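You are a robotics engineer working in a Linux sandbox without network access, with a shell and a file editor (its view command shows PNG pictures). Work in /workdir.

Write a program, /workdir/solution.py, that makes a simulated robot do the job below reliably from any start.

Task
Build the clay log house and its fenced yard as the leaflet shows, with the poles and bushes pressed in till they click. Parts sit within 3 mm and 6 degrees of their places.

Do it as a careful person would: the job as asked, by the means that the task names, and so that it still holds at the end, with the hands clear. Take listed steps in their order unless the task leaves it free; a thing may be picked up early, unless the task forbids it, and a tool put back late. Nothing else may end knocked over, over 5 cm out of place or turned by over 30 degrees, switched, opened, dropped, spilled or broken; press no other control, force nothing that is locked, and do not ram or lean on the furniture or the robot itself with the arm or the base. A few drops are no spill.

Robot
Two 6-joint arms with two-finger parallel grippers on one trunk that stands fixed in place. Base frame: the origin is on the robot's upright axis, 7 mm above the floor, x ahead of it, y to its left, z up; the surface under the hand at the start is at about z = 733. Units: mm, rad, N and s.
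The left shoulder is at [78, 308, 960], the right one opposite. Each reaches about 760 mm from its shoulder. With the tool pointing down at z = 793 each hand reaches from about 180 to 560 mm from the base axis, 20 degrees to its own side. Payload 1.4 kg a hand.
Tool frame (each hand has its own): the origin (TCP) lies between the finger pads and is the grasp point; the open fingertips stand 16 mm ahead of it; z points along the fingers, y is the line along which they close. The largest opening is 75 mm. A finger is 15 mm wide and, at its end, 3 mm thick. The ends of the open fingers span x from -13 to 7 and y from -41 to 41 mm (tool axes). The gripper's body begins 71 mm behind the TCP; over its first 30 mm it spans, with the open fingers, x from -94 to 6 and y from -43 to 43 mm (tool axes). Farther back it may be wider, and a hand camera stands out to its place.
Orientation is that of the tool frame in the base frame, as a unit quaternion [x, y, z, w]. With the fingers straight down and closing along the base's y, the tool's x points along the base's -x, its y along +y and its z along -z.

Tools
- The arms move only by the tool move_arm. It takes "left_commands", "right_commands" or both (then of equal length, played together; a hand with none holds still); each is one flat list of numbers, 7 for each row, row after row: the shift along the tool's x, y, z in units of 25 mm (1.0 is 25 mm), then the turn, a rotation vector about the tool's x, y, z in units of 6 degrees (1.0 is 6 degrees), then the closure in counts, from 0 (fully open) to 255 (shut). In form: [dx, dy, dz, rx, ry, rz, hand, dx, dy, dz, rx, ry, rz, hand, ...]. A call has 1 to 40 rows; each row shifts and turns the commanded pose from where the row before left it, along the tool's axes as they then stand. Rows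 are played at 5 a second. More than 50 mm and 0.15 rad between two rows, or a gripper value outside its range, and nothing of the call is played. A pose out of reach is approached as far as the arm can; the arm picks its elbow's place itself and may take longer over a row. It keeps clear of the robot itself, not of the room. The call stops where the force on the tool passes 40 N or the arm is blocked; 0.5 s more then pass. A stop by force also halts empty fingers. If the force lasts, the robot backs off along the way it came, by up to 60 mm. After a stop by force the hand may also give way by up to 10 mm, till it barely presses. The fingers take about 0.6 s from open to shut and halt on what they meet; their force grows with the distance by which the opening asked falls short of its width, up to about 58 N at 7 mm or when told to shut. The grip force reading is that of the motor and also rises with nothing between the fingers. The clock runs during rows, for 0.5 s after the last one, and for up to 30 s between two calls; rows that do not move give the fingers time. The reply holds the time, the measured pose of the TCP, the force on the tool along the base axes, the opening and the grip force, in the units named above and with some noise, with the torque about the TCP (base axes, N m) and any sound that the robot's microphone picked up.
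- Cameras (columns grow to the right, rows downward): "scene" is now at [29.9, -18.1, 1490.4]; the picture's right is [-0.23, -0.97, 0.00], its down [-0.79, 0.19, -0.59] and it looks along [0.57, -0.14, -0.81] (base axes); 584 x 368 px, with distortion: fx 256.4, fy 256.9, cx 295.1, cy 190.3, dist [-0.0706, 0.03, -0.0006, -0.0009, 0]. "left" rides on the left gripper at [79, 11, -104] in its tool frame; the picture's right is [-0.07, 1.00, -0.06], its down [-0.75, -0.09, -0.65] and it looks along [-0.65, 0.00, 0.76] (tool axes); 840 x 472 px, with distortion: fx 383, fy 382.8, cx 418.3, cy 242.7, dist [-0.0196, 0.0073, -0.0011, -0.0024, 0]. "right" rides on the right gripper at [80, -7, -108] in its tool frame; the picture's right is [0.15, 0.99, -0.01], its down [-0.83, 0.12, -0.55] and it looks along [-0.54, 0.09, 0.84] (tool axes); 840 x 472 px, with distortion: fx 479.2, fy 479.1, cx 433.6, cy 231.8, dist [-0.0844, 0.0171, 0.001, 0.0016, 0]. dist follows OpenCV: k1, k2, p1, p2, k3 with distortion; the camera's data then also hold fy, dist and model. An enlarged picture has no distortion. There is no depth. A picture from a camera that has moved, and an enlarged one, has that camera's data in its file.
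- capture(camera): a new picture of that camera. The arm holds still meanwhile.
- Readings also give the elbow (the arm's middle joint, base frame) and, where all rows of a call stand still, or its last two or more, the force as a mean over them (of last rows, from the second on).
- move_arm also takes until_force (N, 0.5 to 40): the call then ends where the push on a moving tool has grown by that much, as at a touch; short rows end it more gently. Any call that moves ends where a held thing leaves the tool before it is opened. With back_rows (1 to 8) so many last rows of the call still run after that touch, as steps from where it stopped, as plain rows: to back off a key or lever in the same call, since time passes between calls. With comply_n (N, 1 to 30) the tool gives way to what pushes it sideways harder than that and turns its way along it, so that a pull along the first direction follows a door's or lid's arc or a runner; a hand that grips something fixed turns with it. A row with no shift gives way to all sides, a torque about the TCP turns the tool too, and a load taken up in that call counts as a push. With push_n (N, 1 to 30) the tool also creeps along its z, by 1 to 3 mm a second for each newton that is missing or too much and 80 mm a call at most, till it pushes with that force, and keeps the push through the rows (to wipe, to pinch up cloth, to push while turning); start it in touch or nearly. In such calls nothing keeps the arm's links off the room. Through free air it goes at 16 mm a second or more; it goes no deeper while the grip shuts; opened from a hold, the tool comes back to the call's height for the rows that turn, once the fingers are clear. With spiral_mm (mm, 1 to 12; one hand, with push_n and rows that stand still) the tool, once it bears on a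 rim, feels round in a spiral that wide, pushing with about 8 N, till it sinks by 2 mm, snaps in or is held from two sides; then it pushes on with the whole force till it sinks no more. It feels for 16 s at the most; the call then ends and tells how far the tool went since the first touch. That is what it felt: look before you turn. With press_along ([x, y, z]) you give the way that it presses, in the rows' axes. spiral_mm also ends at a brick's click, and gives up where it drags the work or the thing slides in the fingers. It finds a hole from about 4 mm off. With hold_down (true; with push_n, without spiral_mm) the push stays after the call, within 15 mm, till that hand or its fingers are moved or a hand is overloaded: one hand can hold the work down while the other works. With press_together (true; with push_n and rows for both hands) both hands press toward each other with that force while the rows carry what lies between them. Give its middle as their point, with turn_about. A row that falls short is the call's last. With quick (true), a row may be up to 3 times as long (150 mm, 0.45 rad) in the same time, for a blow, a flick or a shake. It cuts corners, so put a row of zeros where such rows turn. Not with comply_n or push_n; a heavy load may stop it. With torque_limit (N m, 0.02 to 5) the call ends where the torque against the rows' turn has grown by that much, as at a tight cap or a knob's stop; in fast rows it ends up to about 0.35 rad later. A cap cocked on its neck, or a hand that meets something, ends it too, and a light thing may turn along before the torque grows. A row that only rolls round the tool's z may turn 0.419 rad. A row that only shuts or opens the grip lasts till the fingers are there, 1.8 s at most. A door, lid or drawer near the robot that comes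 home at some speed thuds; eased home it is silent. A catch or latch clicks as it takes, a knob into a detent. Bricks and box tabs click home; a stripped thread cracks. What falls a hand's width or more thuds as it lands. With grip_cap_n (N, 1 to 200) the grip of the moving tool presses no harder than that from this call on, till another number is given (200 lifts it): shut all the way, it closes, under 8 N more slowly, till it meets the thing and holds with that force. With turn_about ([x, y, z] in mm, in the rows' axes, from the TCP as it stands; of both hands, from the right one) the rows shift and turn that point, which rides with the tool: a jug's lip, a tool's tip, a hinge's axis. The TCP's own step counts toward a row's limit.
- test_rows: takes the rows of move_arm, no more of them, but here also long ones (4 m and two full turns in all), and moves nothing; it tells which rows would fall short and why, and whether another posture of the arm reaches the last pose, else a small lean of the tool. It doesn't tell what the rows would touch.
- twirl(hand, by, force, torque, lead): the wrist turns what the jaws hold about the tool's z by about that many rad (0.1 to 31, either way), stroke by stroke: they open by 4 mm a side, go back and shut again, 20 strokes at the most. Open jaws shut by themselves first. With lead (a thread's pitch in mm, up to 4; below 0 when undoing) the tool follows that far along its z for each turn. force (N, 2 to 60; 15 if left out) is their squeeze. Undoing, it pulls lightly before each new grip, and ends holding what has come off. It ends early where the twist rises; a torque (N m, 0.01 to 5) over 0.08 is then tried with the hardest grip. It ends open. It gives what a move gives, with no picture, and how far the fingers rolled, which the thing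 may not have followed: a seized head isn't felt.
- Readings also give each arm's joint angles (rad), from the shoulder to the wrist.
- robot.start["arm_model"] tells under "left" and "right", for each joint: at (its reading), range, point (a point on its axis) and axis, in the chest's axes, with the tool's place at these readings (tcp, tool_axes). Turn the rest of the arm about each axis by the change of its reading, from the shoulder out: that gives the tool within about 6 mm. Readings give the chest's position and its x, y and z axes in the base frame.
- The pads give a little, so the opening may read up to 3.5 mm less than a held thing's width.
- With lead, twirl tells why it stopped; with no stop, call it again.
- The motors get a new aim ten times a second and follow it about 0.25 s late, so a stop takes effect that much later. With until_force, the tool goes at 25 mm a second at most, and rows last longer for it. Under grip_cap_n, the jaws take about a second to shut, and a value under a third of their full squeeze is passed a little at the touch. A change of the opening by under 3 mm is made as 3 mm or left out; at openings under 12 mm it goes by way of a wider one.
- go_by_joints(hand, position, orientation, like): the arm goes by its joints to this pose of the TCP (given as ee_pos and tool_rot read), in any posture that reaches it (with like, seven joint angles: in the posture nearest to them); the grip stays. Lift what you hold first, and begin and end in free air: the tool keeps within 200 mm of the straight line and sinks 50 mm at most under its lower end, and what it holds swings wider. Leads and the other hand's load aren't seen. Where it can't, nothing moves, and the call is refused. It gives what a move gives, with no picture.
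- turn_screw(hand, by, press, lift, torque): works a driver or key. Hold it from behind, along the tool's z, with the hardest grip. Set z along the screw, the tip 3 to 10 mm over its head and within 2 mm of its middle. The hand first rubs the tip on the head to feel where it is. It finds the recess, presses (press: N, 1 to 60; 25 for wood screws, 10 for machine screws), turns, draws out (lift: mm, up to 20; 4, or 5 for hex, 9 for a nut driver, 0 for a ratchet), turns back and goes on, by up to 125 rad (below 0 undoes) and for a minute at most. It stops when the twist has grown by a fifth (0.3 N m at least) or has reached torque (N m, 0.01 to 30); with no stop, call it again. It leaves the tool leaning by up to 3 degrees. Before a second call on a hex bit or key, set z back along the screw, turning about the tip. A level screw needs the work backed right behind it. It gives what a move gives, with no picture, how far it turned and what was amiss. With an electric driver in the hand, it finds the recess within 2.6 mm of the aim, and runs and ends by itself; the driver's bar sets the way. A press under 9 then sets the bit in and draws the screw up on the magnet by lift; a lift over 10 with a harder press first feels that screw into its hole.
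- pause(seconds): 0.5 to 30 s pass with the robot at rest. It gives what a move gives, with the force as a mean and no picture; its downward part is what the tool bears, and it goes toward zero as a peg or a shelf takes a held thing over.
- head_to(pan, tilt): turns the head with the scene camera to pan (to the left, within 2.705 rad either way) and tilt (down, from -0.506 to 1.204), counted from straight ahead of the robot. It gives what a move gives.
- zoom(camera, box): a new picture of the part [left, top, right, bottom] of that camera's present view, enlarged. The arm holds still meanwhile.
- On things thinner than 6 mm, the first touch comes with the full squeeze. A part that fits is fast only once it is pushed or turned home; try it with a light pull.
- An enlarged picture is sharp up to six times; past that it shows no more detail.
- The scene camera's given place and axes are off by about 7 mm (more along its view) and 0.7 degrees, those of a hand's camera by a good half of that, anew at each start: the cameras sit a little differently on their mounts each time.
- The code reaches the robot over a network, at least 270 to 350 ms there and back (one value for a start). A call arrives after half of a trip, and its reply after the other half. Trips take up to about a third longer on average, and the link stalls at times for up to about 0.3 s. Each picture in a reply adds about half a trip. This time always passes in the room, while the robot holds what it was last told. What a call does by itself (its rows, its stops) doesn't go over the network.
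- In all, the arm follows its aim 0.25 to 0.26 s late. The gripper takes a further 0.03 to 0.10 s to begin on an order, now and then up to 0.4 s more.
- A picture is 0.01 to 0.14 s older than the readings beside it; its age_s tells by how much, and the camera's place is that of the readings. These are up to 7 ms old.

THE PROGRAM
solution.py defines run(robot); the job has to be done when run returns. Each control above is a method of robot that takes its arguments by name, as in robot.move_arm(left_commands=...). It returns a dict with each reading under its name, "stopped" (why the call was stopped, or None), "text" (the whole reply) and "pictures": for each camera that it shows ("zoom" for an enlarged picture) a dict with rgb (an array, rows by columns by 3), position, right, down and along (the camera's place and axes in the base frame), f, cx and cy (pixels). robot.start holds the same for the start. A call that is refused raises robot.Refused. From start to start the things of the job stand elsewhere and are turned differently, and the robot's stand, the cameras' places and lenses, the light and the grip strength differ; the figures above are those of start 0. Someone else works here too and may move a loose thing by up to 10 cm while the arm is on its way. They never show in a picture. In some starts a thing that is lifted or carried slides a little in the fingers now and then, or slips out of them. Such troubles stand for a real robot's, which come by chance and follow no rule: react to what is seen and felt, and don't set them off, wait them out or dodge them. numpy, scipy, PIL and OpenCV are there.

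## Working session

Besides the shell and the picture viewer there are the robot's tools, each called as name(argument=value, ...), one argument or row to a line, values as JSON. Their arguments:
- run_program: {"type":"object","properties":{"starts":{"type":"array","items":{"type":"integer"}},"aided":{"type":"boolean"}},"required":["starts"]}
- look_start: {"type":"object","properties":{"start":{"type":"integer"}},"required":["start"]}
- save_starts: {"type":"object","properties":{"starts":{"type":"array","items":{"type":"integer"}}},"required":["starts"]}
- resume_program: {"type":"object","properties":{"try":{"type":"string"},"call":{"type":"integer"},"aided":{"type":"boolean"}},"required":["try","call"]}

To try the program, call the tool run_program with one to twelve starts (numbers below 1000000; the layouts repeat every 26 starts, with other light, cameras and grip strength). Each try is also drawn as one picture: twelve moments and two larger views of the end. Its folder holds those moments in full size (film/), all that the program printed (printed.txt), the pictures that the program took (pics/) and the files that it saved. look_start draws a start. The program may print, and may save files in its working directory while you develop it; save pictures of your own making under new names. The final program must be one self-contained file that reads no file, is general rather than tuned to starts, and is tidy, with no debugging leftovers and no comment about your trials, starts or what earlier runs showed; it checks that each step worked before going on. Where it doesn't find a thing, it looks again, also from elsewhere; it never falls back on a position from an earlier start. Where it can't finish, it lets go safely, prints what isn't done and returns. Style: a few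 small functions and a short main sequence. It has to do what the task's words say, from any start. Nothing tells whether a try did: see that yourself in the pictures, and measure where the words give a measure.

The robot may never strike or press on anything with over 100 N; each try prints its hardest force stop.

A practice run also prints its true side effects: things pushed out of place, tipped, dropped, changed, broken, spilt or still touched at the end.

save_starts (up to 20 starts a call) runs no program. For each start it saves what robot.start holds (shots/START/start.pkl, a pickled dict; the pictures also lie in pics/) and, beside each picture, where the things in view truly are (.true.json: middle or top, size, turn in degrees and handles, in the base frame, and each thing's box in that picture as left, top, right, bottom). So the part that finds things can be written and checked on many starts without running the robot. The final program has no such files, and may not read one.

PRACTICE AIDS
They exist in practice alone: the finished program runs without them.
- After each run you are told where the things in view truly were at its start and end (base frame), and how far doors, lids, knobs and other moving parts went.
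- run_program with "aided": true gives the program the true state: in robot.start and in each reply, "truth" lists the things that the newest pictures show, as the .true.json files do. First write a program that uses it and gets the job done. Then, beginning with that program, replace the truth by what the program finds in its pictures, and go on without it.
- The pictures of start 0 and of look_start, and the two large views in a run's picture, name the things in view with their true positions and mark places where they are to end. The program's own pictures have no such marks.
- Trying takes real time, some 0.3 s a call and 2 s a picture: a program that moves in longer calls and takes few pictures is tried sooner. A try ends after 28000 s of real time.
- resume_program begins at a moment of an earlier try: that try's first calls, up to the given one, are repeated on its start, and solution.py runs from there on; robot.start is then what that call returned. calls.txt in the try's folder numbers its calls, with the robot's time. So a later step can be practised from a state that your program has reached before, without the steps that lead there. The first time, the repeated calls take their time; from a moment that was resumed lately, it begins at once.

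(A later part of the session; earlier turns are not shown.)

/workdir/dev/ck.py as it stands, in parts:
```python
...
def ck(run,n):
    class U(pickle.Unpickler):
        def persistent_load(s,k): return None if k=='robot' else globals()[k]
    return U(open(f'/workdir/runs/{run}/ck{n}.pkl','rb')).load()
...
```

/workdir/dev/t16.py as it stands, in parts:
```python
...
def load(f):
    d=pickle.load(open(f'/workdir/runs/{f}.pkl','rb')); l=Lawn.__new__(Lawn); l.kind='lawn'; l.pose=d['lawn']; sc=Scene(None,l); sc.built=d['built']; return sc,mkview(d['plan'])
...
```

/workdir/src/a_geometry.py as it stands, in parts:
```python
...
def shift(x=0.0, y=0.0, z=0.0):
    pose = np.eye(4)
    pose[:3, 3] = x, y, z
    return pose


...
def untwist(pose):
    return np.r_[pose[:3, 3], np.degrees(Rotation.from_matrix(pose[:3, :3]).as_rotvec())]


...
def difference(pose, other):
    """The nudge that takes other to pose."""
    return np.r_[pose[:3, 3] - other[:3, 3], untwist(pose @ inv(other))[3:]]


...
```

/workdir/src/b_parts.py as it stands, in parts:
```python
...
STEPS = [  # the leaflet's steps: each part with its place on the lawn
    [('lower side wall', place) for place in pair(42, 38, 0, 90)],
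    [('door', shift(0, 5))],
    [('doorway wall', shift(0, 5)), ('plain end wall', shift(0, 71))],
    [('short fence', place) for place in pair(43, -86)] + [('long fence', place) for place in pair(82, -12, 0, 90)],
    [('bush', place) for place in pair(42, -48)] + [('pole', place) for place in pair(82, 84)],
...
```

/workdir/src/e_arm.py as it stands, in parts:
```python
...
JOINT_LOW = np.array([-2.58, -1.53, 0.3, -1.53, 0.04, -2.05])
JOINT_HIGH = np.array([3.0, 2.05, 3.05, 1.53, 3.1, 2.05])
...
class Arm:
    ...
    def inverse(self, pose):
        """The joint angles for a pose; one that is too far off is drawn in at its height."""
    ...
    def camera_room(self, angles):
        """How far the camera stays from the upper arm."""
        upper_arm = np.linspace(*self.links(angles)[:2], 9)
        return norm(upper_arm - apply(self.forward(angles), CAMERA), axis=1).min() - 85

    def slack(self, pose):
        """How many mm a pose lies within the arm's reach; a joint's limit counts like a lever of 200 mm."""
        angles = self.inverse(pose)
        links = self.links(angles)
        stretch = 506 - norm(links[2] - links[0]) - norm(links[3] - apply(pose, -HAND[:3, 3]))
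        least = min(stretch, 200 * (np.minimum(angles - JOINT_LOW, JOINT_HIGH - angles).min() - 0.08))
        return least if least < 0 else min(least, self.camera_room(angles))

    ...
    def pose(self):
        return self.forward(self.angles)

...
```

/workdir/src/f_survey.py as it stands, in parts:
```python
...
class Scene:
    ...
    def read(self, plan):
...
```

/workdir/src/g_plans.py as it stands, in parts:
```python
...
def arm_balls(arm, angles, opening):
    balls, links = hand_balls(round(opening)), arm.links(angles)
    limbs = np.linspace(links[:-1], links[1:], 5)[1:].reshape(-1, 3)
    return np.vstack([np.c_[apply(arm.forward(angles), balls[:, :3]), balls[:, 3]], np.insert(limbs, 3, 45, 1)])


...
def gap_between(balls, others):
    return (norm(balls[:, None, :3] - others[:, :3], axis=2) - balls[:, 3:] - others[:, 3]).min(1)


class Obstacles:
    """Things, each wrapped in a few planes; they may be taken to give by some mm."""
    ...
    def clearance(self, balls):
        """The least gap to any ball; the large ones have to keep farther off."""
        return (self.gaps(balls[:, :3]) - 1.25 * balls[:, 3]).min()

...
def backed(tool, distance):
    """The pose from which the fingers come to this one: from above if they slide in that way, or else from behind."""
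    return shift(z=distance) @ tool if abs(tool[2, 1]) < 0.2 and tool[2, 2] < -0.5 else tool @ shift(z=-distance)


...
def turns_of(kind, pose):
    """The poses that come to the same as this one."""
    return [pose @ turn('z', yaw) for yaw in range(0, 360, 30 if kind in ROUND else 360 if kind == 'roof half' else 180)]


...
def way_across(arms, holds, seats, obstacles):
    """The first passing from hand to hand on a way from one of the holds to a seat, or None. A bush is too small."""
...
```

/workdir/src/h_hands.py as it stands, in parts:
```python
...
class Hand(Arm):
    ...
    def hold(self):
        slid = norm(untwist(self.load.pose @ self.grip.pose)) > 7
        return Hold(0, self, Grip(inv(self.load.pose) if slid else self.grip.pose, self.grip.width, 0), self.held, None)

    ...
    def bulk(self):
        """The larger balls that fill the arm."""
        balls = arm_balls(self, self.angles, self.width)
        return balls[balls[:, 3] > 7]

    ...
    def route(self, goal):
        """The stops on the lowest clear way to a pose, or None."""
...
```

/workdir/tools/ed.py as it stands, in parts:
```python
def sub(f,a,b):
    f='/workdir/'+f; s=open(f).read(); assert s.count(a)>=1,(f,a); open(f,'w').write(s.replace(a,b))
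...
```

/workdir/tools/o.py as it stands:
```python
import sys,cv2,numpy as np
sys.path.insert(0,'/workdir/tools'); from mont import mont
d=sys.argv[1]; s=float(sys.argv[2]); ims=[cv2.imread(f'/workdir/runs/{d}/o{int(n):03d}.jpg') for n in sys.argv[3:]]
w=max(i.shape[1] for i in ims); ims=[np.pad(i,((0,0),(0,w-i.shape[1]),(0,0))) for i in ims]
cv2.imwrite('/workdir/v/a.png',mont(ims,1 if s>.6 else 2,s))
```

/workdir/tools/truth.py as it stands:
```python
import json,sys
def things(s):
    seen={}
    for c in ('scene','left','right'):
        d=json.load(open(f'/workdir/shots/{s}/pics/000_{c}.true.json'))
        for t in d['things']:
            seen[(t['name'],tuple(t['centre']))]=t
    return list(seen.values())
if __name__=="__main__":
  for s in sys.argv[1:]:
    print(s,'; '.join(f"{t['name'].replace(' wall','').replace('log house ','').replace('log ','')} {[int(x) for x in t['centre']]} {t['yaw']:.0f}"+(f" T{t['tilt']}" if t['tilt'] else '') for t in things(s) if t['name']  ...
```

```bash
cd /workdir && cat dev/ck.py; cat tools/d.sh tools/tr.sh; ls runs/037_start16/ck*; bash tools/tr.sh 037_start16 14 3 | cut -c1-230 | head -120
```

```text
# load a checkpoint offline: sc,hands=ck('034_start0',724)
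exec(open('/workdir/dev/env.py').read())
class Spy: pass
def DBG(*a): print(*a) if VERB else 0
VERB=0
def LOCATED(*a): pass
def SOUGHT(*a): pass
def ck(run,n):
    class U(pickle.Unpickler):
        def persistent_load(s,k): return None if k=='robot' else globals()[k]
    return U(open(f'/workdir/runs/{run}/ck{n}.pkl','rb')).load()
def log(run): return pickle.load(open(f'/workdir/runs/{run}/log.pkl','rb'))['replies']
# d.sh RUN [fromcall] [tocall]
grep -vE "\]  (lawn|trim|rack|seated) |arrangement \[\]|^cal|^ -?[0-9]" /workdir/runs/$1/dbg.txt | awk -v a=${2:-0} -v b=${3:-99999} '/^\[/{n=substr($1,2)+0} n>=a&&n<=b' | grep -vE "loose .* False 0\.[3-9]" | sed -E 's/ +/ /g; s/\[ /[/g; s/ [0-9]+s\]/]/; s/\. / /g' | cut -c1-${W:-190}
# tr.sh RUN [before] [after]: the log round each trouble
W=${W:-200} bash /workdir/tools/d.sh $1 | grep -v "^ckpt" | grep -B${2:-8} -A${3:-1} TROUBLE
runs/037_start16/ck170.pkl
runs/037_start16/ck214.pkl
runs/037_start16/ck250.pkl
runs/037_start16/ck283.pkl
runs/037_start16/ck311.pkl
runs/037_start16/ck355.pkl
runs/037_start16/ck387.pkl
runs/037_start16/ck401.pkl
runs/037_start16/ck472.pkl
runs/037_start16/ck499.pkl
runs/037_start16/ck528.pkl
runs/037_start16/ck580.pkl
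runs/037_start16/ck613.pkl
runs/037_start16/ck64.pkl
runs/037_start16/ck641.pkl
runs/037_start16/ck673.pkl
runs/037_start16/ck705.pkl
runs/037_start16/ck739.pkl
runs/037_start16/ck775.pkl
runs/037_start16/ck814.pkl
runs/037_start16/ck831.pkl
runs/037_start16/ck852.pkl
runs/037_start16/ck873.pkl
runs/037_start16/ck894.pkl
runs/037_start16/ck915.pkl
[355] located #21 plain end wall 0.64 [-0.6 0.4 0.1 -0 -0.2 0.3] 0.64 0.64 0.64 0.64 true[-0.4 0.6 -0.1] yaw -0 tilt 0/0
[355] ===== short fence
[361] located #22 short fence 0.51 [-0.3 4 -3.4 2 0.5 -0.3] 0.44 0.53 0.44 0.53 true[-2.4 -1.2 2.9] yaw -0 tilt 0/1
[366] located #23 short fence 0.52 [0.1 5.1 -1.4 1.5 -0.1 -0.7] 0.26 0.52 0.53 0.52 true[-79.6 -3.5 1.8] yaw 0 tilt 0/1
[369] gripped [-0.8 -0.2 -0 -0.1 0 0.1] 5.4
[370] fetched short fence left 0.12
[376] located #24 short fence 0.65 [-1.7 0.5 -1.3 -0.1 0.4 0.4] 0.65 0.58 0.65 0.65 true[172.9 -241.2 -44.6] yaw -2 tilt 0/1
[380] landed [0.7 -0.2 -7.4 0.2 -0.3 -0.3] [0.1, -0.9, 1.9]
[381] pushed 5 [0.2 0.6 0.7 0.2 -0.3 -0.1] [0.2, -0.6, 7.0] []
[387] located #25 short fence 0.63 [-0.2 -0.3 0.6 0.5 -0.5 0.1] 0.63 0.63 0.63 0.63 true[172 -241.8 -4.4] yaw -2 tilt 0/1
[387] ===== short fence
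[394] located #26 short fence 0.57 [-1.5 1.5 1.4 -0.9 0.5 0.1] 0.57 0.57 0.58 0.57 true[-1.1 -2.9 1.5] yaw -1 tilt 0/1
[397] gripped [-0.1 0.3 0.4 -0.2 0.1 0.1] 5.8
[398] fetched short fence left 0.04
[401] TROUBLE Trouble('stopped (left hand): the held thing left the tool; the commanded pose is now the measured one') heed < jump < travel < insert < _dropping < place_part | time_s: 611.8 / left_ee_
[411] sought #27 short fence 0.11 [297.8 -14 767.8 3.5 -1 -89.9] true[-22.8 -41.2 -28.2] yaw -1 tilt 90/3
[413] sought #28 short fence 0.25 [264.9 51.8 769.3 -94 -123.1 -72.9] true[-39 -18.2 -31.4] yaw -30 tilt 90/129
[428] loose short fence True 0.54 [253.9 7.4 754.3]
--
[789] located #61 gable 0.68 [1.5 -0.1 -1.3 0.3 -0.1 0.2] 0.69 0.69 0.69 0.69 true[0.4 0.1 0.9] yaw -1 tilt 1/1
[793] landed [-1.9 -1.2 9.5 -0.2 1.3 -0.1] [4.1, 1.8, 8.3]
[794] probed [-1.7 -1.8 14.3 -0.3 1.2 -0.2] [3.6, 1.1, 9.2]
[797] landed [-0.7 2 9.5 0.5 1.3 -0.2] [5.2, 4.6, 7.3]
[798] probed [-0.8 0 14.1 0.5 1.3 -0.1] [-6.9, -3.7, 5.5]
[804] located #62 gable 0.64 [-0.8 -0.1 -0.6 0.1 0.3 -0.3] 0.64 0.38 0.60 0.19 true[1.1 -0.1 0.9] yaw -1 tilt 1/1
[806] landed [0.6 2.3 0.7 0.8 0.5 -0.1] [2.1, 1.5, 1.3]
[807] probed [1.2 -0 -2.6 0.4 0.1 0.1] [4.9, 3.4, 8.4]
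[808] pushed 5 [0.5 -1.5 -2.6 -0.4 -0.2 0.1] [-5.6, -4.4, 2.2] []
[814] located #63 gable 0.61 [0.5 -0.2 0.3 0.4 -0.4 0.1] 0.60 0.59 0.61 0.61 true[0.8 -0.6 0.6] yaw -0 tilt 0/1
[814] ===== beam
[819] located #64 beam 0.56 [2.9 -3.1 -7.3 -0.5 0.5 -0.9] 0.63 0.47 0.37 0.64 true[-3.3 -1 5.9] yaw -1 tilt 13/3
[827] gripped [-0.6 2 4.6 0.3 0.2 0.1] 8.5
[828] ===== pass left [430 0 970 12.2 -45.4 -143.9]
[831] TROUBLE Stuck('the right arm finds no clear way') travel < examine < hand_over < onward_hold < place_part | 
[849] surveyed; missing [] wall [586 -0.5]
[849] ===== pass left [430 0 970 12.2 -45.4 -143.9]
[852] TROUBLE Stuck('the right arm finds no clear way') travel < examine < hand_over < onward_hold < place_part | 
[870] surveyed; missing [] wall [586 -0.5]
[870] ===== pass left [430 0 970 12.2 -45.4 -143.9]
[873] TROUBLE Stuck('the right arm finds no clear way') travel < examine < hand_over < onward_hold < place_part | 
[891] surveyed; missing [] wall [586 -0.5]
[891] ===== pass left [430 0 970 12.2 -45.4 -143.9]
[894] TROUBLE Stuck('the right arm finds no clear way') travel < examine < hand_over < onward_hold < place_part | 
[912] surveyed; missing [] wall [586 -0.5]
[912] ===== pass left [430 0 970 12.2 -45.4 -143.9]
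[915] TROUBLE Stuck('the right arm finds no clear way') travel < examine < hand_over < onward_hold < place_part | 
```

```bash
cd /workdir && W=220 bash tools/d.sh 037_start16 385 475; python3 tools/o.py 037_start16 1 26 64; cat dev/env.py
```

```text
[387] located #25 short fence 0.63 [-0.2 -0.3 0.6 0.5 -0.5 0.1] 0.63 0.63 0.63 0.63 true[172 -241.8 -4.4] yaw -2 tilt 0/1
ckpt 387
[387] ===== short fence
[394] located #26 short fence 0.57 [-1.5 1.5 1.4 -0.9 0.5 0.1] 0.57 0.57 0.58 0.57 true[-1.1 -2.9 1.5] yaw -1 tilt 0/1
[397] gripped [-0.1 0.3 0.4 -0.2 0.1 0.1] 5.8
[398] fetched short fence left 0.04
[401] TROUBLE Trouble('stopped (left hand): the held thing left the tool; the commanded pose is now the measured one') heed < jump < travel < insert < _dropping < place_part | time_s: 611.8 / left_ee_pos: [300.3, -22.3, 
ckpt 401
[411] sought #27 short fence 0.11 [297.8 -14 767.8 3.5 -1 -89.9] true[-22.8 -41.2 -28.2] yaw -1 tilt 90/3
[413] sought #28 short fence 0.25 [264.9 51.8 769.3 -94 -123.1 -72.9] true[-39 -18.2 -31.4] yaw -30 tilt 90/129
[428] loose short fence True 0.54 [253.9 7.4 754.3]
[428] surveyed; missing [] wall [586 -0.5]
[434] located #29 short fence 0.48 [1.1 2.2 1.9 -0.4 -0.3 -0.5] 0.48 0.48 0.48 0.49 true[-2.5 -2.1 -1.5] yaw -1 tilt 90/90
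[441] gripped [-1.4 -0.9 4.2 -0.1 0.2 -0.2] 45.1
[442] ===== pass left [430 0 970 34.8 -4.6 -14.5]
[447] located #30 short fence 0.61 [0.9 -2.1 -2.5 -0.1 -0.5 0.4] 0.54 0.62 0.61 0.61 true[-0.1 0.2 2.4] yaw -0 tilt 36/35
[452] gripped [1.2 0.5 -0.5 -0.2 -0 -0.5] 6.9
[457] fetched short fence right 0.01
[461] located #31 short fence 0.64 [0.4 0 0.3 0 1.4 -0.3] 0.64 0.63 0.64 0.64 true[1.4 0.7 -0.2] yaw -0 tilt 2/3
[465] landed [-0.7 -0.8 -7.7 0 0.3 -0 ] [0.6, 0.1, 1.2]
[466] pushed 5 [-0.3 0.5 -0.3 0 0.2 0.1] [2.4, 0.6, 5.0] []
[472] located #32 short fence 0.56 [-0.1 0.2 1.2 0.2 0.5 -0 ] 0.57 0.56 0.53 0.53 true[1 0.8 -0.7] yaw 0 tilt 0/1
ckpt 472
[472] ===== long fence
import glob,pickle,time,sys,os
for f in sorted(glob.glob('/workdir/src/*.py')): exec(compile(open(f).read(),f,'exec'))
sys.path.insert(0,'/workdir/tools'); from geo import loadpics,bgr,mont
np.set_printoptions(precision=2, suppress=True, linewidth=200)
class RB:
    def __init__(s,start): s.start=start
def mkarms(s=0):
    rb=RB(pickle.load(open(f'/workdir/shots/{s}/start.pkl','rb'))); return [Hand(rb,n) for n in ('left','right')]
class Replay:
    class Refused(Exception): pass
    def __init__(s,d):
        s.D=pickle.load(open(d+'/log.pkl','rb')); s.start=s.D['start']; s.n=0
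        s.files=[f for f in sorted(glob.glob(d+'/pics/*.png'),key=lambda f:int(os.path.basename(f).split('_')[0])) if not os.path.basename(f).startswith('000_')]; s.k=0
    def __getattr__(s,name):
        def call(**kw):
            n,k,r=s.D['replies'][s.n]
            if name=='go_by_joints' and n!=name: raise s.Refused()
            assert n==name,(s.n,n,name); s.n+=1
            for p in r.get('pictures',{}).values(): p['rgb']=bgr(cv2.imread(s.files[s.k])); s.k+=1
            return r
        return call
from truth import things
KIND={'log gable':'gable','plank door':'door','ridge beam':'beam','corner pole':'pole','rose bush':'bush'}
def truthparts(s,lawn):
    th=things(s); t=[t for t in th if 'lawn' in t['name']][0]; W=lawn@inv(shift(*np.array(t['centre'])-[0,0,21])@turn('z',t['yaw'])); out=[]
    for t in th:
        k=KIND.get(t['name'],t['name'])
        if k not in SHAPES: continue
        P=np.vstack([p for v in SHAPES[k].values() for p in v]); c=(P.max(0)+P.min(0))/2
        out.append((k,W@shift(*t['centre'])@turn('z',t['yaw']-(90 if k=='roof half' else 0))@shift(*-c),t['tilt']))
    return out
def mkview(d): return View(d['rgb'],d['lens'],d['pose'])
def draw(im,view,kind,pose,col=(255,255,0),s=1):
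    pts=view.project(outline(view,kind,pose,1.5/view.scale(pose[:3,3])/s*2)[0])
    for p in ((pts+.5)*s-.5).round().astype(int):
        if 0<=p[1]<im.shape[0] and 0<=p[0]<im.shape[1]: im[p[1],p[0]]=col
class O: pass
def mkscene(s):
    d=pickle.load(open(f'/workdir/dev/sc{s}.pkl','rb')); l=Lawn.__new__(Lawn); l.kind='lawn'; l.pose=d['lawn']; sc=Scene(None,[],l)
    sc.parts=[Thing(p['kind'],p['pose']) for p in d['parts']]; sc.racks=[Thing(p['kind'],p['pose']) for p in d['racks']]
    W={0:shift(500,468,sc.height)@turn('z',-10),10:shift(500,522,sc.height),2:shift(500,570,sc.height)@turn('z',-7),8:shift(500,530,sc.height)@turn('z',-12),13:shift(500,450,sc.height)@turn('z',-13)}.get(s,d['wall'])
    sc.fixtures.append(Thing('room wall',W)); sc.paper=d['paper']; sc.plan=mkview(d['plan'])
    sc.plan.hide(all_pieces(sc.house+sc.racks)); sc.table=table_top(sc.plan); rs=np.random.RandomState(s)
    for p in sc.parts:
        if p.kind=='bush': c=(p.pose@BALL_MIDDLE)[:3,3]; p.pose=shift(*c[:2],sc.support(c))@turn('z',rs.uniform(0,360))@ball_lying()
    return sc
```

View /workdir/v/a.png

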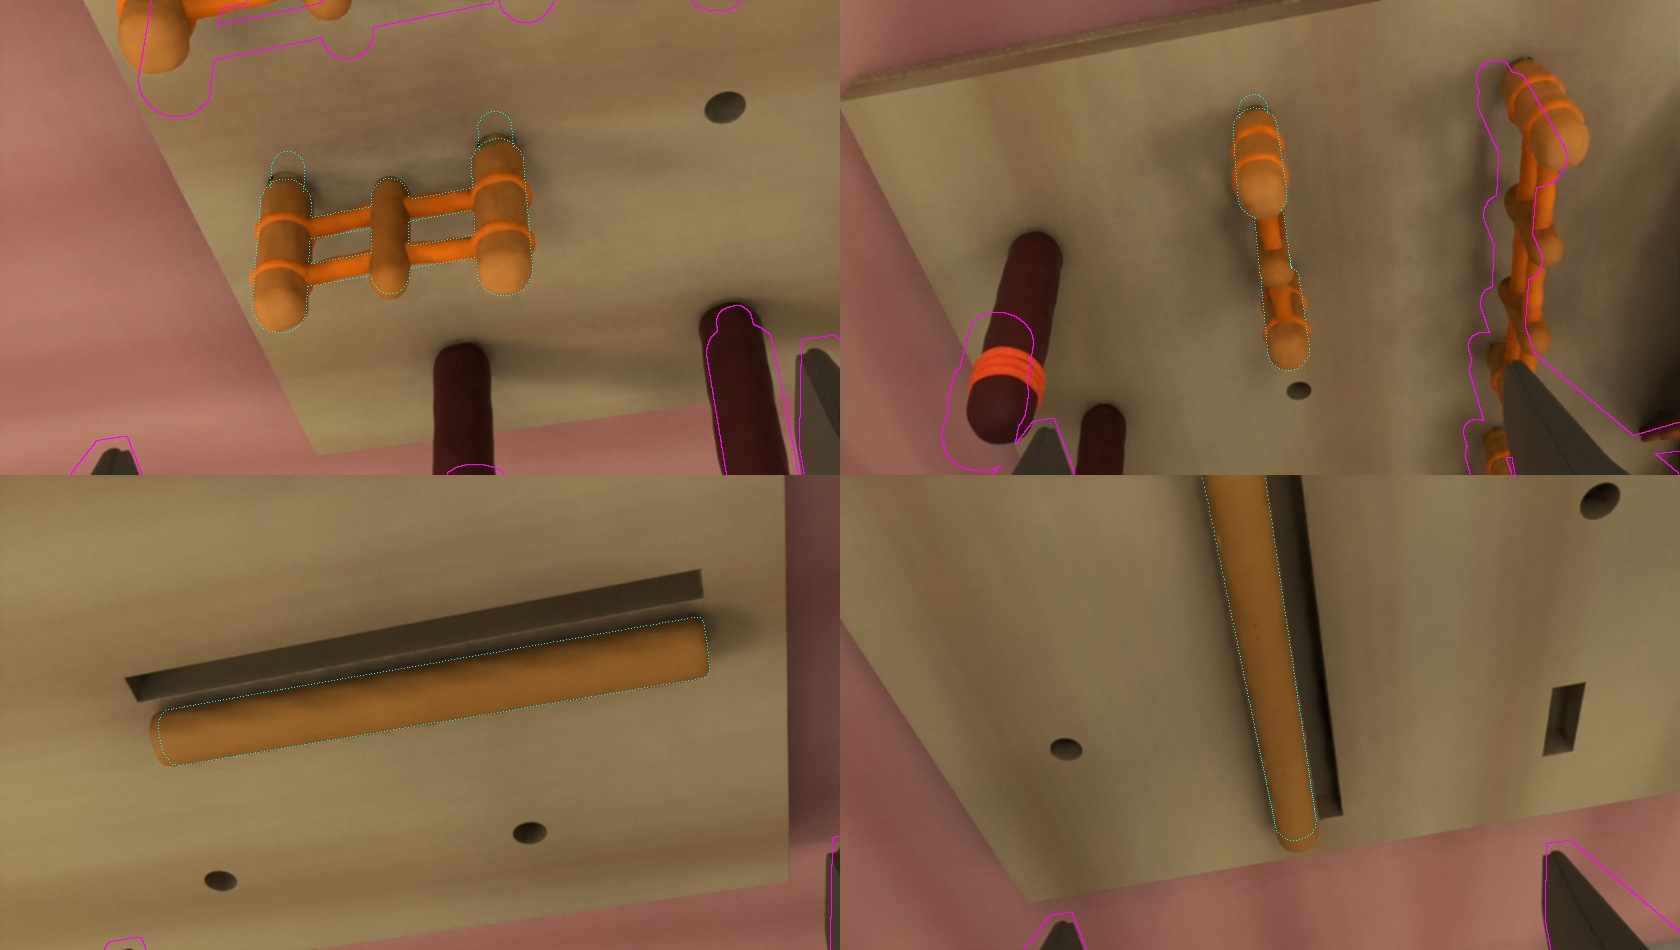

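```bash
cd /workdir && cat > dev/t48.py <<'E'
exec(open('/workdir/dev/ck.py').read())
sc,hands=ck('037_start16',831)
L,R=hands
kind,place=list(chain(*STEPS))[len(sc.built)]; print(kind)
seats=turns_of(kind,sc.lawn.pose@place)
p=way_across(hands,[L.hold],seats,Obstacles(sc.things)); hold=p[1]
print(untwist(hold.pose),untwist(hold.grip.pose),untwist(L.grip.pose),untwist(L.load.pose@L.grip.pose))
part=L.held; print(difference(part.pose,hold.pose)); sc.parts.append(part)
before=backed(part.pose@hold.grip.pose,50)
ob,oth=Obstacles(sc.things),L.bulk()
print('R at',untwist(R.pose),R.angles,'goal',untwist(before),R.inverse(before),R.slack(before))
def parts(a):
    balls=arm_balls(R,a,R.width); return np.array([ob.clearance(balls),gap_between(balls[balls[:,3]>7],oth).min()/2.5-5,4*R.camera_room(a)+10])
print(parts(R.angles),parts(R.inverse(before)))
self=R; goal=before
for detour, level in product(([], [self.parked]), self.scene.height + np.array([0, 120, 170, 230, 300, 380])):
    up, over = [[shift(z=level - end[2, 3]) @ end] * int(end[2, 3] < level - 15) for end in (self.pose, goal)]
    stops = [self.inverse(pose) for pose in (self.pose, *up, *detour, *over, goal)]
    stops = np.clip(stops, JOINT_LOW + 0.06, JOINT_HIGH - 0.06)
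    path = np.linspace(stops[:-1], stops[1:], 14, axis=1).reshape(-1, 6)
    r=np.array([parts(a) for a in path]); print(len(detour),level,r.min(0),r.argmin(0),len(r))
E
python3 dev/t48.py
```

```text
beam
[ 430.      0.    970.     12.16  -45.39 -143.94] [  40.32   -0.      8.3  -142.8     0.    109.58] [ -2.78   0.    18.09 179.32  -0.    15.69] [-2.76  0.    4.13  0.   -0.25 -0.  ]
[ 0.49  2.56 -8.5   1.16  0.58  0.12]
R at [ 362.58 -123.64 1109.47  -61.83  141.07   25.07] [ 0.42  0.15  1.16  1.39  1.27 -0.34] goal [347.91 -31.72 979.05 -48.35  90.4   -9.31] [ 1.06 -0.1   2.56 -0.61  2.23 -0.43] 82.14434558861711
[ 71.7   37.9  375.22] [ 40.58  15.03 609.15]
0 744.7649282844977 [ 10.59 -11.9  375.22] [8 8 0] 14
0 864.7649282844977 [ 10.59 -11.9  375.22] [8 8 0] 14
0 914.7649282844977 [ 10.59 -11.9  375.22] [8 8 0] 14
0 974.7649282844977 [ 10.59 -11.9  375.22] [8 8 0] 14
0 1044.7649282844977 [ 32.69 -10.61 375.22] [22 10  0] 28
0 1124.7649282844977 [ 32.56  -6.54 329.27] [39 32 13] 42
1 744.7649282844977 [  6.44  -1.27 369.62] [25 25  5] 28
1 864.7649282844977 [  6.44  -1.27 369.62] [25 25  5] 28
1 914.7649282844977 [  6.44  -1.27 369.62] [25 25  5] 28
1 974.7649282844977 [  6.44  -1.27 369.62] [25 25  5] 28
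1 1044.7649282844977 [ 32.69  -3.24 369.62] [36 26  5] 42
1 1124.7649282844977 [ 32.56  -6.54 329.27] [53 46 13] 56
```

```bash
cd /workdir && cat tools/ed.py && cat > /tmp/e.py <<'E'
exec(open('/workdir/tools/ed.py').read())
sub('h_hands',"""        for detour, level in product(([], [self.parked]), self.scene.height + np.array([0, 120, 170, 230, 300, 380])):
""","""        out, back = [[end] * int(self.slack(end) > 0) for end in (self.pose, goal) @ shift(z=-70)]
        detours = [], [self.parked], out + back, [*out, self.parked, *back]
        for detour, level in product(detours, self.scene.height + np.array([0, 120, 170, 230, 300, 380])):
""")
E
python3 /tmp/e.py; cat >> dev/t48.py <<'E'
print(R.route(before))
E
python3 dev/t48.py | tail -5; cat src/f_survey.py
```

```text
def sub(f,a,b):
    f='/workdir/'+f; s=open(f).read(); assert s.count(a)>=1,(f,a); open(f,'w').write(s.replace(a,b))
def cut(f,a,b,new):
    f='/workdir/'+f; s=open(f).read(); i=s.index(a); j=s.index(b,i+1) if b else len(s); open(f,'w').write(s[:i]+new+s[j:])
1 914.7649282844977 [  6.44  -1.27 369.62] [25 25  5] 28
1 974.7649282844977 [  6.44  -1.27 369.62] [25 25  5] 28
1 1044.7649282844977 [ 32.69  -3.24 369.62] [36 26  5] 42
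1 1124.7649282844977 [ 32.56  -6.54 329.27] [53 46 13] 56
None

# ---------------------------------------------------------------- what lies on the table

def colour_doubt(view, thing, foot):
    """How far the colours within a thing's outline are from what they should be."""
    def area(pieces):
        return view.mask([apply(thing.pose, np.maximum(piece, (-np.inf, -np.inf, foot))) for piece in pieces])

    covered, doubts = view.cover.copy(), []
    for stuff, pieces in reversed(SHAPES[thing.kind].items()):
        colours = view.colours[cv2.erode(area(pieces), np.ones((3, 3))) > covered]
        covered |= area(pieces)
        if len(colours) < 60 * view.scale(thing.pose[:3, 3]) ** 2:
            continue
        tone, (greenest, reddest) = np.median(colours, 0), np.percentile(colours[:, 0], (3, 97))
        beside = TONES[stuff][0] if view.grass is None else (tone - view.grass)[::2]
        doubts.append(norm(beside - np.clip(beside, *TONES[stuff])))
        if stuff == 'roses' or thing.kind == 'window wall':
            doubts.append(max(0, 0.6 - (reddest - greenest)))
        elif stuff == 'clay':
            doubts.append(max(0, (norm(colours - tone, axis=1) > 0.25).mean() - 0.08, tone[0] - greenest - 0.45))
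        if thing.kind == 'doorway wall':
            gap = view.colours[area(logs(-11, 11, 0, 1, 2)) > cv2.dilate(covered, np.ones((3, 3)))]
            doubts.append(0.5 * max(0, (norm(gap - tone, axis=1) < 0.2).sum() / (len(gap) + 10) - 0.4))
    return sum(doubts or [0.3])


def verge_doubt(views, pose):
    """How far a roof half lacks the moss on its ridge and on the verge at its x, where that should show best."""
    def redness(view, pieces):
        values = view.colours[view.mask([apply(pose, piece) for piece in pieces]) > view.cover][:, 0]
        return values.mean() if len(values) else np.nan

    (ridge, *verges), contrasts = roof_moss(), [-1]
    for view in views:
        eye = unit(apply(inv(pose), view.pose[:3, 3]))
        shown = [verge for verge in verges if eye @ (0, 0.6 * np.sign(verge[0, 1]), 0.8) > 0.25]
        bare, mossy = ([verge * (-1, 1, 1) for verge in shown], shown) if shown else (roof_slopes(), [ridge])
        contrasts.append(redness(view, bare) - redness(view, mossy))
    return max(0, 0.1 - np.nanmax(contrasts))


def face_on(views, pose):
    return max(views, key=lambda view: abs(unit(apply(inv(pose), view.pose[:3, 3]))[1]))


def knob_up(view, pose):
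    """A door's pose, turned end for end if its yellow knob shows below its middle."""
    def shine(pose):
        face = 3 * np.sign(apply(inv(pose), view.pose[:3, 3])[1])
        _, green, blue = view.rgb[view.mask([apply(pose, block((-4, 4), [face], (11, 17)))]) > view.cover].T + 10.0
        return np.percentile(green - blue, 97) / np.median(green) if len(green) > 20 else 0

    turned = pose @ shift(z=18) @ turn('y', 180)
    return turned if shine(turned) > max(shine(pose) + 0.3, 0.9) else pose


def rated(views, kind, guess, spread, foot=WHOLE, trust=0):
    """How well a part suits the pictures near a guess, and the part as fitted; in wrong colours it keeps the share trust."""
    score, pose = fit(views, kind, guess, spread, foot)
    thing = Thing(kind, pose)
    doubt = colour_doubt(face_on(views, pose), thing, foot) + (verge_doubt(views, pose) if kind == 'roof half' else 0)
    return score * (trust + (1 - trust) / (1 + (doubt / 0.15) ** 2)), thing


def paper_and_cloth(plan):
    """Marks what is as white as the leaflet, or blue, with the print between."""
    far = plan.rgb[:230, 400:1200, 2]
    white = np.median(plan.colours[:230, 400:1200][far >= np.percentile(far, 85)], 0)
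    pale = (plan.colours[..., 0] < white[0] + 0.06) & (plan.colours[..., 1] > white[1] - 0.1) & (plan.cover == 0)
    pale = cv2.morphologyEx(pale.astype(np.uint8), cv2.MORPH_OPEN, np.ones((7, 7)))
    return cv2.dilate(cv2.morphologyEx(pale, cv2.MORPH_CLOSE, np.ones((81, 81))), np.ones((9, 9)))


def table_top(plan):
    """Marks the table, as far as it has the colour that it has round the boards."""
    colours, away = blur(plan.colours, 3), cv2.distanceTransform(1 - plan.cover, cv2.DIST_L2, 3)
    alike = (norm(colours - np.median(colours[abs(away - 40) < 30], 0), axis=2) < 0.09) & (away < 280)
    alike = cv2.morphologyEx(alike.astype(np.uint8), cv2.MORPH_OPEN, np.ones((15, 15))) | (away < 30)
    labels = cv2.connectedComponents(alike)[1]
    corners = cv2.convexHull(np.argwhere(labels == np.median(labels[away == 0]))[:, ::-1].astype(np.int32))
    return cv2.fillConvexPoly(np.zeros_like(plan.cover), corners, 1)


def find_room_wall(plan, height):
    """The wall that rises at the table's left edge."""
    ahead, across = np.mgrid[-200:200:8, 370:800:2]
    best = (0.04, 800, 0)
    for slope in np.arange(-0.4, 0.4, 0.008):
        points = np.dstack([500 + ahead, np.minimum(across + slope * ahead, 795), np.full(ahead.shape, height)])
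        strips = sample(plan.colours, plan.project(points))
        steps = np.percentile(norm(strips[:, 3:] - strips[:, :-3], axis=2), 20, axis=0)
        best = max(best, (steps.max(), across[0, steps.argmax() + 1], slope))
    return Thing('room wall', shift(500, best[1], height) @ turn('z', heading((1, best[2]))))


def find_rack(plan, kind, height):
    turns = range(0, 180 if kind == 'wall rack' else 360, 2)
    rough = search(plan, kind, [shift(480, 0, height) @ turn('z', yaw) for yaw in turns], 700, 3)[0][1]
    poses = [rough @ turn('z', flip + yaw / 2) for flip in (0, 180) for yaw in range(-4, 5)]
    return Thing(kind, search(plan, kind, poses, 8)[0][1])


def rack_near(view, rack):
    """A rack's pose, not far from where it is thought to be, or None."""
    score, pose = search(view, rack.kind, [rack.pose @ turn('z', yaw / 2) for yaw in range(-50, 51)], 50)[0]
    DBG(' rack', score, difference(pose, rack.pose))
    return pose if score > 0.3 else None


def seated(plan, kind, seat, foot):
    """How well a part of this kind fills a seat in a rack, and that part. A wall may slide along its slot and lean."""
    def astray(pose):
        return abs((inv(seat) @ pose)[1, 3]) / 50

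    play, spread = (16, (4, 1, 0.5, 4, 0.5, 1)) if kind in WALLS else (2, (1, 1, 0.5, 1, 1, 1))
    sights = sweep(plan, kind, [seat @ turn('x', spread[3] * lean) for lean in range(-4, 5)], play, 1.5, foot)
    score, part = rated([plan], kind, max(sights, key=lambda sight: sight[0] - astray(sight[1]))[1], spread, foot)
    return score * (1 - astray(part.pose)), part


def find_seated(plan, racks, wanted, least):
    """Those of the wanted parts that stand in the racks, with at least this score."""
    options, found = [seated(plan, kind, rack.pose @ seat, RACK_TOP + 1 - seat[2, 3])
                      for rack in racks for kinds, seat in SEATS[rack.kind] for kind in set(kinds) & set(wanted)], []
    for score, part in best_first(options):
        free = all(norm(part.pose[:3, 3] - other.pose[:3, 3]) > 35 for other in found)
        if score > least and free and [other.kind for other in found].count(part.kind) < wanted.count(part.kind):
            found.append(part)
            DBG(' seated', part.kind, score, np.degrees(np.arccos(min(1, part.pose[2, 2]))))
    return found


def distinct(options, count):
    """The poses of the best few options that are unlike one another."""
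    kept = []
    for _, pose in best_first(options):
        if len(kept) < count and all(norm(difference(pose, other)) > 22 for other in kept):
            kept.append(pose)
    return kept


def either_way(kind, poses):
    """The poses; for a roof half, whose outline hardly tells, also turned round."""
    return [pose @ turn('z', yaw) for pose in poses for yaw in ((0, 180) if kind == 'roof half' else (0,))]


def find_loose(plan, kind, rests, height):
    """The likeliest place where a part of this kind lies about in one of these poses, with its score."""
    found = []
    for x, y in product(range(250, 740, 160), range(-560, 700, 160)):
        found += search(plan, kind, [shift(x, y, height + 6) @ rest for rest in rests], 85, 2)[:2]
    return best_first(rated([plan], kind, pose, (5, 5, 6, 4, 4, 5)) for pose in either_way(kind, distinct(found, 10)))[0]


class Scene:
    """What is known of the table: the lawn with what is built on it, the racks and the parts that still wait."""

    def __init__(self, head, hands, lawn):
        self.head, self.hands, self.lawn = head, hands, lawn
        self.height = lawn.pose[2, 3] - LAWN_THICKNESS
        self.built, self.racks, self.parts, self.table = [], [], [], 0
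        self.latest, self.phantoms = None, []  # the part last dealt with; finds that a closer look has disproved
        self.setbacks, self.margin = 0, 15  # in the present step; by how many mm things should lie within reach
        self.fixtures = [Thing('table', shift(z=self.height)), Thing('trunk', np.eye(4)), Thing('neck', np.eye(4))]

    @property
    def house(self):
        dowels = [('dowel', shift(*foot)) for foot in DOWELS]
        return [self.lawn] + [Thing(kind, self.lawn.pose @ place) for kind, place in dowels + self.built]

    @property
    def things(self):
        return self.fixtures + self.house + self.racks + self.parts

    @property
    def missing(self):
        known = [kind for kind, _ in self.built] + [part.kind for part in self.parts]
        known += [hand.load.kind for hand in self.hands if hand.load]
        return list((Counter(KIT) - Counter(known)).elements())

    def support(self, points):
        """The height of the table or the board under each point."""
        rises = [thickness * (abs(apply(inv(board.pose), points))[..., :2] < HALVES[board.kind]).all(-1)
                 for board, thickness in zip([self.lawn, *self.racks], (LAWN_THICKNESS, RACK_TOP, RACK_TOP))]
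        return self.height + np.max(rises, 0)

    def riders(self, board):
        return [part for part in self.parts if (abs(apply(inv(board.pose), part.middle))[:2] < HALVES[board.kind]).all()]

    def move(self, board, pose):
        """Notes that a board has gone to another place, with what is on it."""
        change = shift(z=(board.pose - pose)[2, 3]) @ upright(pose) @ inv(board.pose)
        for thing in [*self.riders(board), board]:
            thing.pose = change @ thing.pose

    def track(self, board):
        """Looks where a board is now."""
        for times in (4.5, 3):
            view = self.head.look(board.pose[:3, 3], times)
            view.hide(all_pieces(self.house + self.fixtures[1:2]))
            seen = board.seen_in(view) if board is self.lawn else rack_near(view, board)
            if seen is not None:
                return self.move(board, seen)
        raise Lost(f'the {board.kind} is not in sight')

    def survey(self, kept=()):
        """Finds the boards anew, and the parts except these."""
        self.track(self.lawn)
        self.racks, self.parts = [], list(kept)
        self.read(self.head.plan(self.height))
        SURVEYED(self)

    def read(self, plan):
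        self.fixtures[3:] = self.fixtures[3:] or [find_room_wall(plan, self.height)]
        for kind in SEATS:
            plan.hide(all_pieces(self.house + self.racks))
            self.racks.append(find_rack(plan, kind, self.height))
        plan.hide(all_pieces(self.house + self.racks))
        self.plan, self.paper = plan, paper_and_cloth(plan)
        self.table = self.table | table_top(plan)
        plan.grass = np.median(plan.colours[plan.mask(self.lawn.pieces) > plan.mask(all_pieces(self.house[1:]))], 0)
        self.gather(plan, ['roof half'], self.paper, False)
        self.parts += find_seated(plan, self.racks, self.missing, 0.25)
        self.gather(plan, STANDING, self.paper, False)
        self.gather(plan, FALLEN, self.paper, True)
        self.parts += find_seated(plan, self.racks, self.missing, 0.08)

    def balanced(self, view):
        """The picture with the lawn's colour, which is carried over from the plan by what both show."""
        points = np.array(list(product(range(200, 750, 6), range(-700, 700, 6), [self.height])))
        own, model = [sample(some.colours, some.project(points)) for some in (view, self.plan)]
        view.grass = self.plan.grass + np.median((own - model)[sample(view.rgb, view.project(points)).any(1)], 0)
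        return view

    def gather(self, plan, kinds, ignored, fallen):
        """Looks for the missing parts of these kinds anywhere in a plan, standing or fallen over."""
        for kind in kinds:
            rests = attitudes(kind, FALLEN[kind], 6) if fallen else [turn('z', yaw) for yaw in STANDING[kind]]
            while True:
                plan.hide(all_pieces(self.house[fallen:] + self.parts + self.phantoms + self.fixtures[1:2]))
                plan.cover |= ignored
                if kind not in self.missing:
                    break
                score, part = find_loose(plan, kind, rests, self.height)
                DBG(' loose', kind, fallen, score, part.middle)
                if score < (0.5 if kind in WALLS and not fallen else 0.17):
                    break
                if kind == 'bush':
                    part.pose = shift(*(part.pose @ BALL_MIDDLE)[:3, 3] - (0, 0, 12)) @ ball_lying()
                points = np.vstack(part.pieces)
                part.pose[:3, 3] = plan.ground(part.pose[:3, 3], part.pose[2, 3] + (self.support(points) - points[:, 2]).max())
                self.parts.append(part)
Traceback (most recent call last):
  File "/tmp/e.py", line 2, in <module>
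    sub('h_hands',"""        for detour, level in product(([], [self.parked]), self.scene.height + np.array([0, 120, 170, 230, 300, 380])):
    ~~~^^^^^^^^^^^^^^^^^^^^^^^^^^^^^^^^^^^^^^^^^^^^^^^^^^^^^^^^^^^^^^^^^^^^^^^^^^^^^^^^^^^^^^^^^^^^^^^^^^^^^^^^^^^^^^^^^^^^^^^^^^^^^^^^^^^^
  File "<string>", line 2, in sub
FileNotFoundError: [Errno 2] No such file or directory: '/workdir/h_hands'
```

```bash
cd /workdir && cat > tools/ed.py <<'E'
def _p(f): return '/workdir/'+f if '/' in f else f'/workdir/src/{f}.py'
def sub(f,a,b):
    f=_p(f); s=open(f).read(); assert s.count(a)>=1,(f,a); open(f,'w').write(s.replace(a,b))
def cut(f,a,b,new):
    f=_p(f); s=open(f).read(); i=s.index(a); j=s.index(b,i+1) if b else len(s); open(f,'w').write(s[:i]+new+s[j:])
E
python3 /tmp/e.py; python3 dev/t48.py | tail -3; cat src/i_fitting.py; W=250 bash tools/d.sh 037_start37 | grep -E "=====.*(back|drag)|hauled"; ls runs/037_start37 | head -30 | tr '\n' ' '
```

```text
[[ 0.   -0.33  1.38  1.25  1.57  0.  ]
 [ 1.25 -0.38  2.67 -0.39  2.42 -0.35]
 [ 1.06 -0.1   2.56 -0.61  2.23 -0.43]]


# ---------------------------------------------------------------- fitting parts

ENTRIES = {  # heights over the seat: where a part comes between others, where it has to be in line; its leading point
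    'lower side wall': (60, 60, (0, 0, 0)), 'window wall': (24, 24, (0, 0, 0)), 'gable': (18, 6, (0, 0, 18)),
    'plain end wall': (33, 33, (0, 0, 27)), 'doorway wall': (33, 33, (0, 0, 27)), 'door': (8, 8, (10, 0, -8)),
    'short fence': (8, 8, (0, 0, -8)), 'long fence': (8, 8, (0, 0, -8)), 'pole': (7, 7, (0, 0, -7)),
    'bush': (7, 7, (0, 0, -7)), 'beam': (7, 6, (0, 0, 0)), 'roof half': (16, 6.5, (0, 0, 25))}


class Fitting:
    """One hand sets its load into a seat, while the other watches."""

    def __init__(self, hand, seat):
        self.hand, self.seat, self.kind = hand, seat, hand.load.kind
        self.stands = []  # from where the other hand has looked

    def views(self, thing, anew):
        """More and more pictures of a thing: the hand's own, then the other's from one side after another."""
        hand, watcher, views = self.hand, self.hand.other, []
        for number, looker in enumerate((hand, watcher, watcher, watcher)):
            if number > (0 if anew else 1):
                watcher.face(thing(), [view.pose for view in views] + self.stands[-2:], LOW_VIEWS)
                self.stands.append(watcher.pose @ watcher.mount)
            view = looker.lawn_view(thing())
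            if view:
                views.append(looker.screened(view, thing()))
                if len(views) > 1:
                    yield views

    def sight(self, thing, spread, anew):
        """Where the part is, beside the lawn."""
        options = [(0, None)]
        for views in self.views(thing, anew):
            options.append(located(views, thing(), spread, self.hand.scene.lawn.pose[2, 3]))
            if options[-1][0] > 0.45:
                break
        score, found = best_first(options)[0]
        if score < 0.2:
            raise Lost(f'the {self.kind} is not made out')
        return found.pose

    def measure(self):
        """Looks how the load lies in the fingers."""
        hand = self.hand
        spread = (3, 3, 4, 4, 4, 0.1) if self.kind in ROUND else (4, 1.5, 4, 1.5, 4, 1.5)
        if self.kind == 'bush':
            bush = Thing('bush', hand.pose @ hand.load.pose)
            bush = located([hand.close_up(bush)], bush, spread, 0)[1]
            hand.load.pose = inv(hand.pose) @ bush.pose
            hand.lawn_view(hand.held)
        else:
            pose = self.sight(lambda: hand.held, spread, True)
            hand.load.pose = inv(hand.tool) @ pose
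        if not carried([hand.hold], [self.seat], Obstacles(hand.scene.things)):
            raise Trouble(f'the {self.kind} has slid too far in the fingers')

    @property
    def height(self):
        return (self.hand.held.pose - self.seat)[2, 3]

    def press(self, leeway):
        """Pushes the load home; tells whether it got there."""
        hand = self.hand
        if self.height > 12:
            hand.slide(hand.holding(shift(z=10) @ self.seat), 10)
            if self.height > 20:
                raise Trouble(f'something is in the way of the {self.kind}')
        for force in (10, 18, 26, 32, 37) if self.kind in CLICKING else (5, 10, 15):
            hand.slide(hand.holding(self.seat), 10, (0, 0, -force))
            DBG(' pushed', force, untwist(inv(self.seat) @ hand.held.pose), hand.reply[hand.name + '_wrist_force'], SOUND(hand.reply))
            if hand.clicks if self.kind in CLICKING else self.height < 1.8 + leeway - force / 8:
                return True
        return False

    def enter(self):
        """Feels whether the load has found its way in."""
        hand, depth = self.hand, ENTRIES[self.kind][1] - 4.5
        if self.kind == 'door':
            hand.slide(hand.holding(shift(z=5) @ self.seat), 5, 3 * self.seat[:3, 0] - (0, 0, 4))
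        if self.height > depth:
            hand.slide(shift(z=-2) @ hand.pose, 5, (0, 0, -7))
            DBG(' probed', untwist(inv(self.seat) @ hand.held.pose), hand.reply[hand.name + '_wrist_force'])
        return self.height < depth

    def insert(self):
        """Comes down onto the seat again and again, each time corrected by how far it missed, till the part is in."""
        hand, (clear, entry, tip) = self.hand, ENTRIES[self.kind]
        tip = shift(*tip)
        goal = shift(z=entry) @ self.seat @ tip
        if self.kind == 'door':
            goal = goal @ shift(x=-3) @ turn('y', 14)
        hand.travel(hand.holding(shift(z=clear - entry + 30) @ goal @ inv(tip)))
        self.measure()
        aim = shift(z=clear - entry + 5) @ goal
        hand.stroke(hand.holding(aim @ inv(tip)), 16)
        trim = difference(aim, hand.held.pose @ tip)
        DBG(' trim', trim)
        for attempt in range(14):
            spot = shift(*apply(turn('z', 137.5 * attempt), (0.45 * max(0, attempt - 2) ** 0.5, 0, 0))) @ goal
            spot = goal if self.kind == 'beam' else spot
            hand.clicks = 0
            hand.stroke(hand.holding(nudged(shift(z=-8) @ spot, trim) @ inv(tip)), clear - entry + 24)
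            miss = difference(spot, hand.held.pose @ tip)
            DBG(' landed', untwist(inv(goal) @ hand.held.pose @ tip), hand.reply[hand.name + '_wrist_force'])
            in_line = self.kind != 'beam' or abs(miss[:3] @ goal[:3, 0]) < 0.6 + attempt / 10
            if in_line and norm(miss[:2]) < 4 and self.enter() and self.press(attempt / 12):
                return
            trim += miss * (0.7, 0.7, 0, 0, 0, 0.7)
            hand.slide(shift(z=clear + 12 - self.height) @ hand.pose, 8)
            if attempt % 2:
                self.measure()
        raise Trouble(f'the {self.kind} does not go in')

    def release(self):
        """Lets go, and looks whether the part has stayed in its place, unless it has clicked in."""
        scene = self.hand.scene
        part = scene.latest = Thing(self.kind, self.seat)
        scene.parts.append(part)
        self.hand.let_go()
        for anew in (False, True):
            if self.kind not in CLICKING:
                part.pose = self.sight(lambda: part, (2, 2, 2, 2, 2, 2), anew)
            off = part.middle - Thing(self.kind, self.seat).middle
            if norm(off) < 2.3 and norm(difference(part.pose, self.seat)[3:]) < 5:
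                return scene.parts.remove(part)
        raise Trouble(f'the {self.kind} has not stayed in its place')

[134] ===== drag yard rack [-100 -120] right short fence [-100 -120.]
[152] hauled [-100 -120.] [-100.8 -121.3 -0.2 -0.8 0.5 -0 ] [1.6, 1.9, 0.4]
[174] ===== drag yard rack [0 -60] right door [0 -60.]
[185] hauled [0 -60.] [0.3 -64.7 0.8 -1.2 -0.2 -0.9] [-1.2, 0.8, -0.3]
[191] ===== drag lawn [-128.3 -242.3] left dowel [-128.3 -242.3]
[211] hauled [-128.3 -242.3] [-136.3 -251.7 -0.5 -1.4 1.2 -1.3] [4.7, 5.4, 0.5]
[217] ===== drag lawn [17.9 -24.3] left dowel [17.9 -24.3]
[225] hauled [17.9 -24.3] [22.4 -34.2 1 -3 -0.8 -0.3] [-8.4, 10.5, -1.8]
[878] ===== back [('yard rack', array([94., 185., 0., 0., 0., 3.]))]
[893] hauled [136.4 27.8] [137.5 28.2 2.3 0.3 -0.5 0 ] [-3.7, 0.3, 0.8]
[899] ===== back [('yard rack', array([-35., 163., 0., 0., 0., 5.]))]
[899] ===== drag lawn [23.8 44 ] right pole [23.8 44 ]
[908] hauled [23.8 44 ] [26.9 45.5 1 0.7 -0.6 -0.2] [-8.0, -8.0, 0.0]
[914] ===== back [('yard rack', array([-35., 163., 0., 0., 0., 5.]))]
[914] ===== drag lawn [23.6 44.1] left pole [23.6 44.1]
[923] hauled [23.6 44.1] [23.8 46.9 -0.2 1.2 -0.6 0.3] [-6.3, -6.4, -1.4]
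[929] ===== back [('yard rack', array([-35., 163., 0., 0., 0., 5.]))]
[929] ===== drag lawn [23.5 44.2] left pole [23.5 44.2]
[939] hauled [23.5 44.2] [22.9 44.3 0.1 0.9 -0.4 -0 ] [-9.7, -7.5, -2.9]
[945] ===== back [('yard rack', array([-35., 163., 0., 0., 0., 5.]))]
[956] hauled [-12.6 75.4] [-11.8 75.4 -0.2 0.3 0.2 0.3] [6.4, -2.1, 1.9]
[962] ===== back [('yard rack', array([-23., 90., 0., 0., 0., 4.]))]
[962] ===== drag lawn [23.4 44.2] left pole [23.4 44.2]
[970] hauled [23.4 44.2] [24 49.9 -0.2 1.2 -0.4 0.6] [-9.4, -5.4, -2.2]
[976] ===== back [('yard rack', array([-23., 90., 0., 0., 0., 4.]))]
[982] hauled [-8.2 46.5] [-9.5 50.5 -0.1 0.8 0.4 0.7] [-2.0, -2.4, 2.0]
[988] ===== back [('yard rack', array([-15., 43., 0., 0., 0., 3.]))]
[988] ===== drag lawn [22.9 44.4] left pole [22.9 44.4]
[997] hauled [22.9 44.4] [26.7 50.2 0.8 1.2 -0.8 0.6] [-7.4, -6.8, -2.5]
[1003] ===== back [('yard rack', array([-15., 43., 0., 0., 0., 3.]))]
[1009] hauled [-7.9 40.4] [-5.6 45.3 0.6 0.9 -0.5 0.6] [0.5, -1.1, 0.4]
[1015] ===== back []
calls.txt ck245.pkl ck276.pkl ck306.pkl ck336.pkl ck368.pkl ck397.pkl ck425.pkl ck456.pkl ck487.pkl ck514.pkl ck539.pkl ck575.pkl ck605.pkl ck64.pkl ck640.pkl ck670.pkl ck704.pkl ck746.pkl ck781.pkl ck805.pkl ck839.pkl ck878.pkl dbg.txt film film.png g001.pkl g002.pkl g003.pkl g004.pkl 
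```

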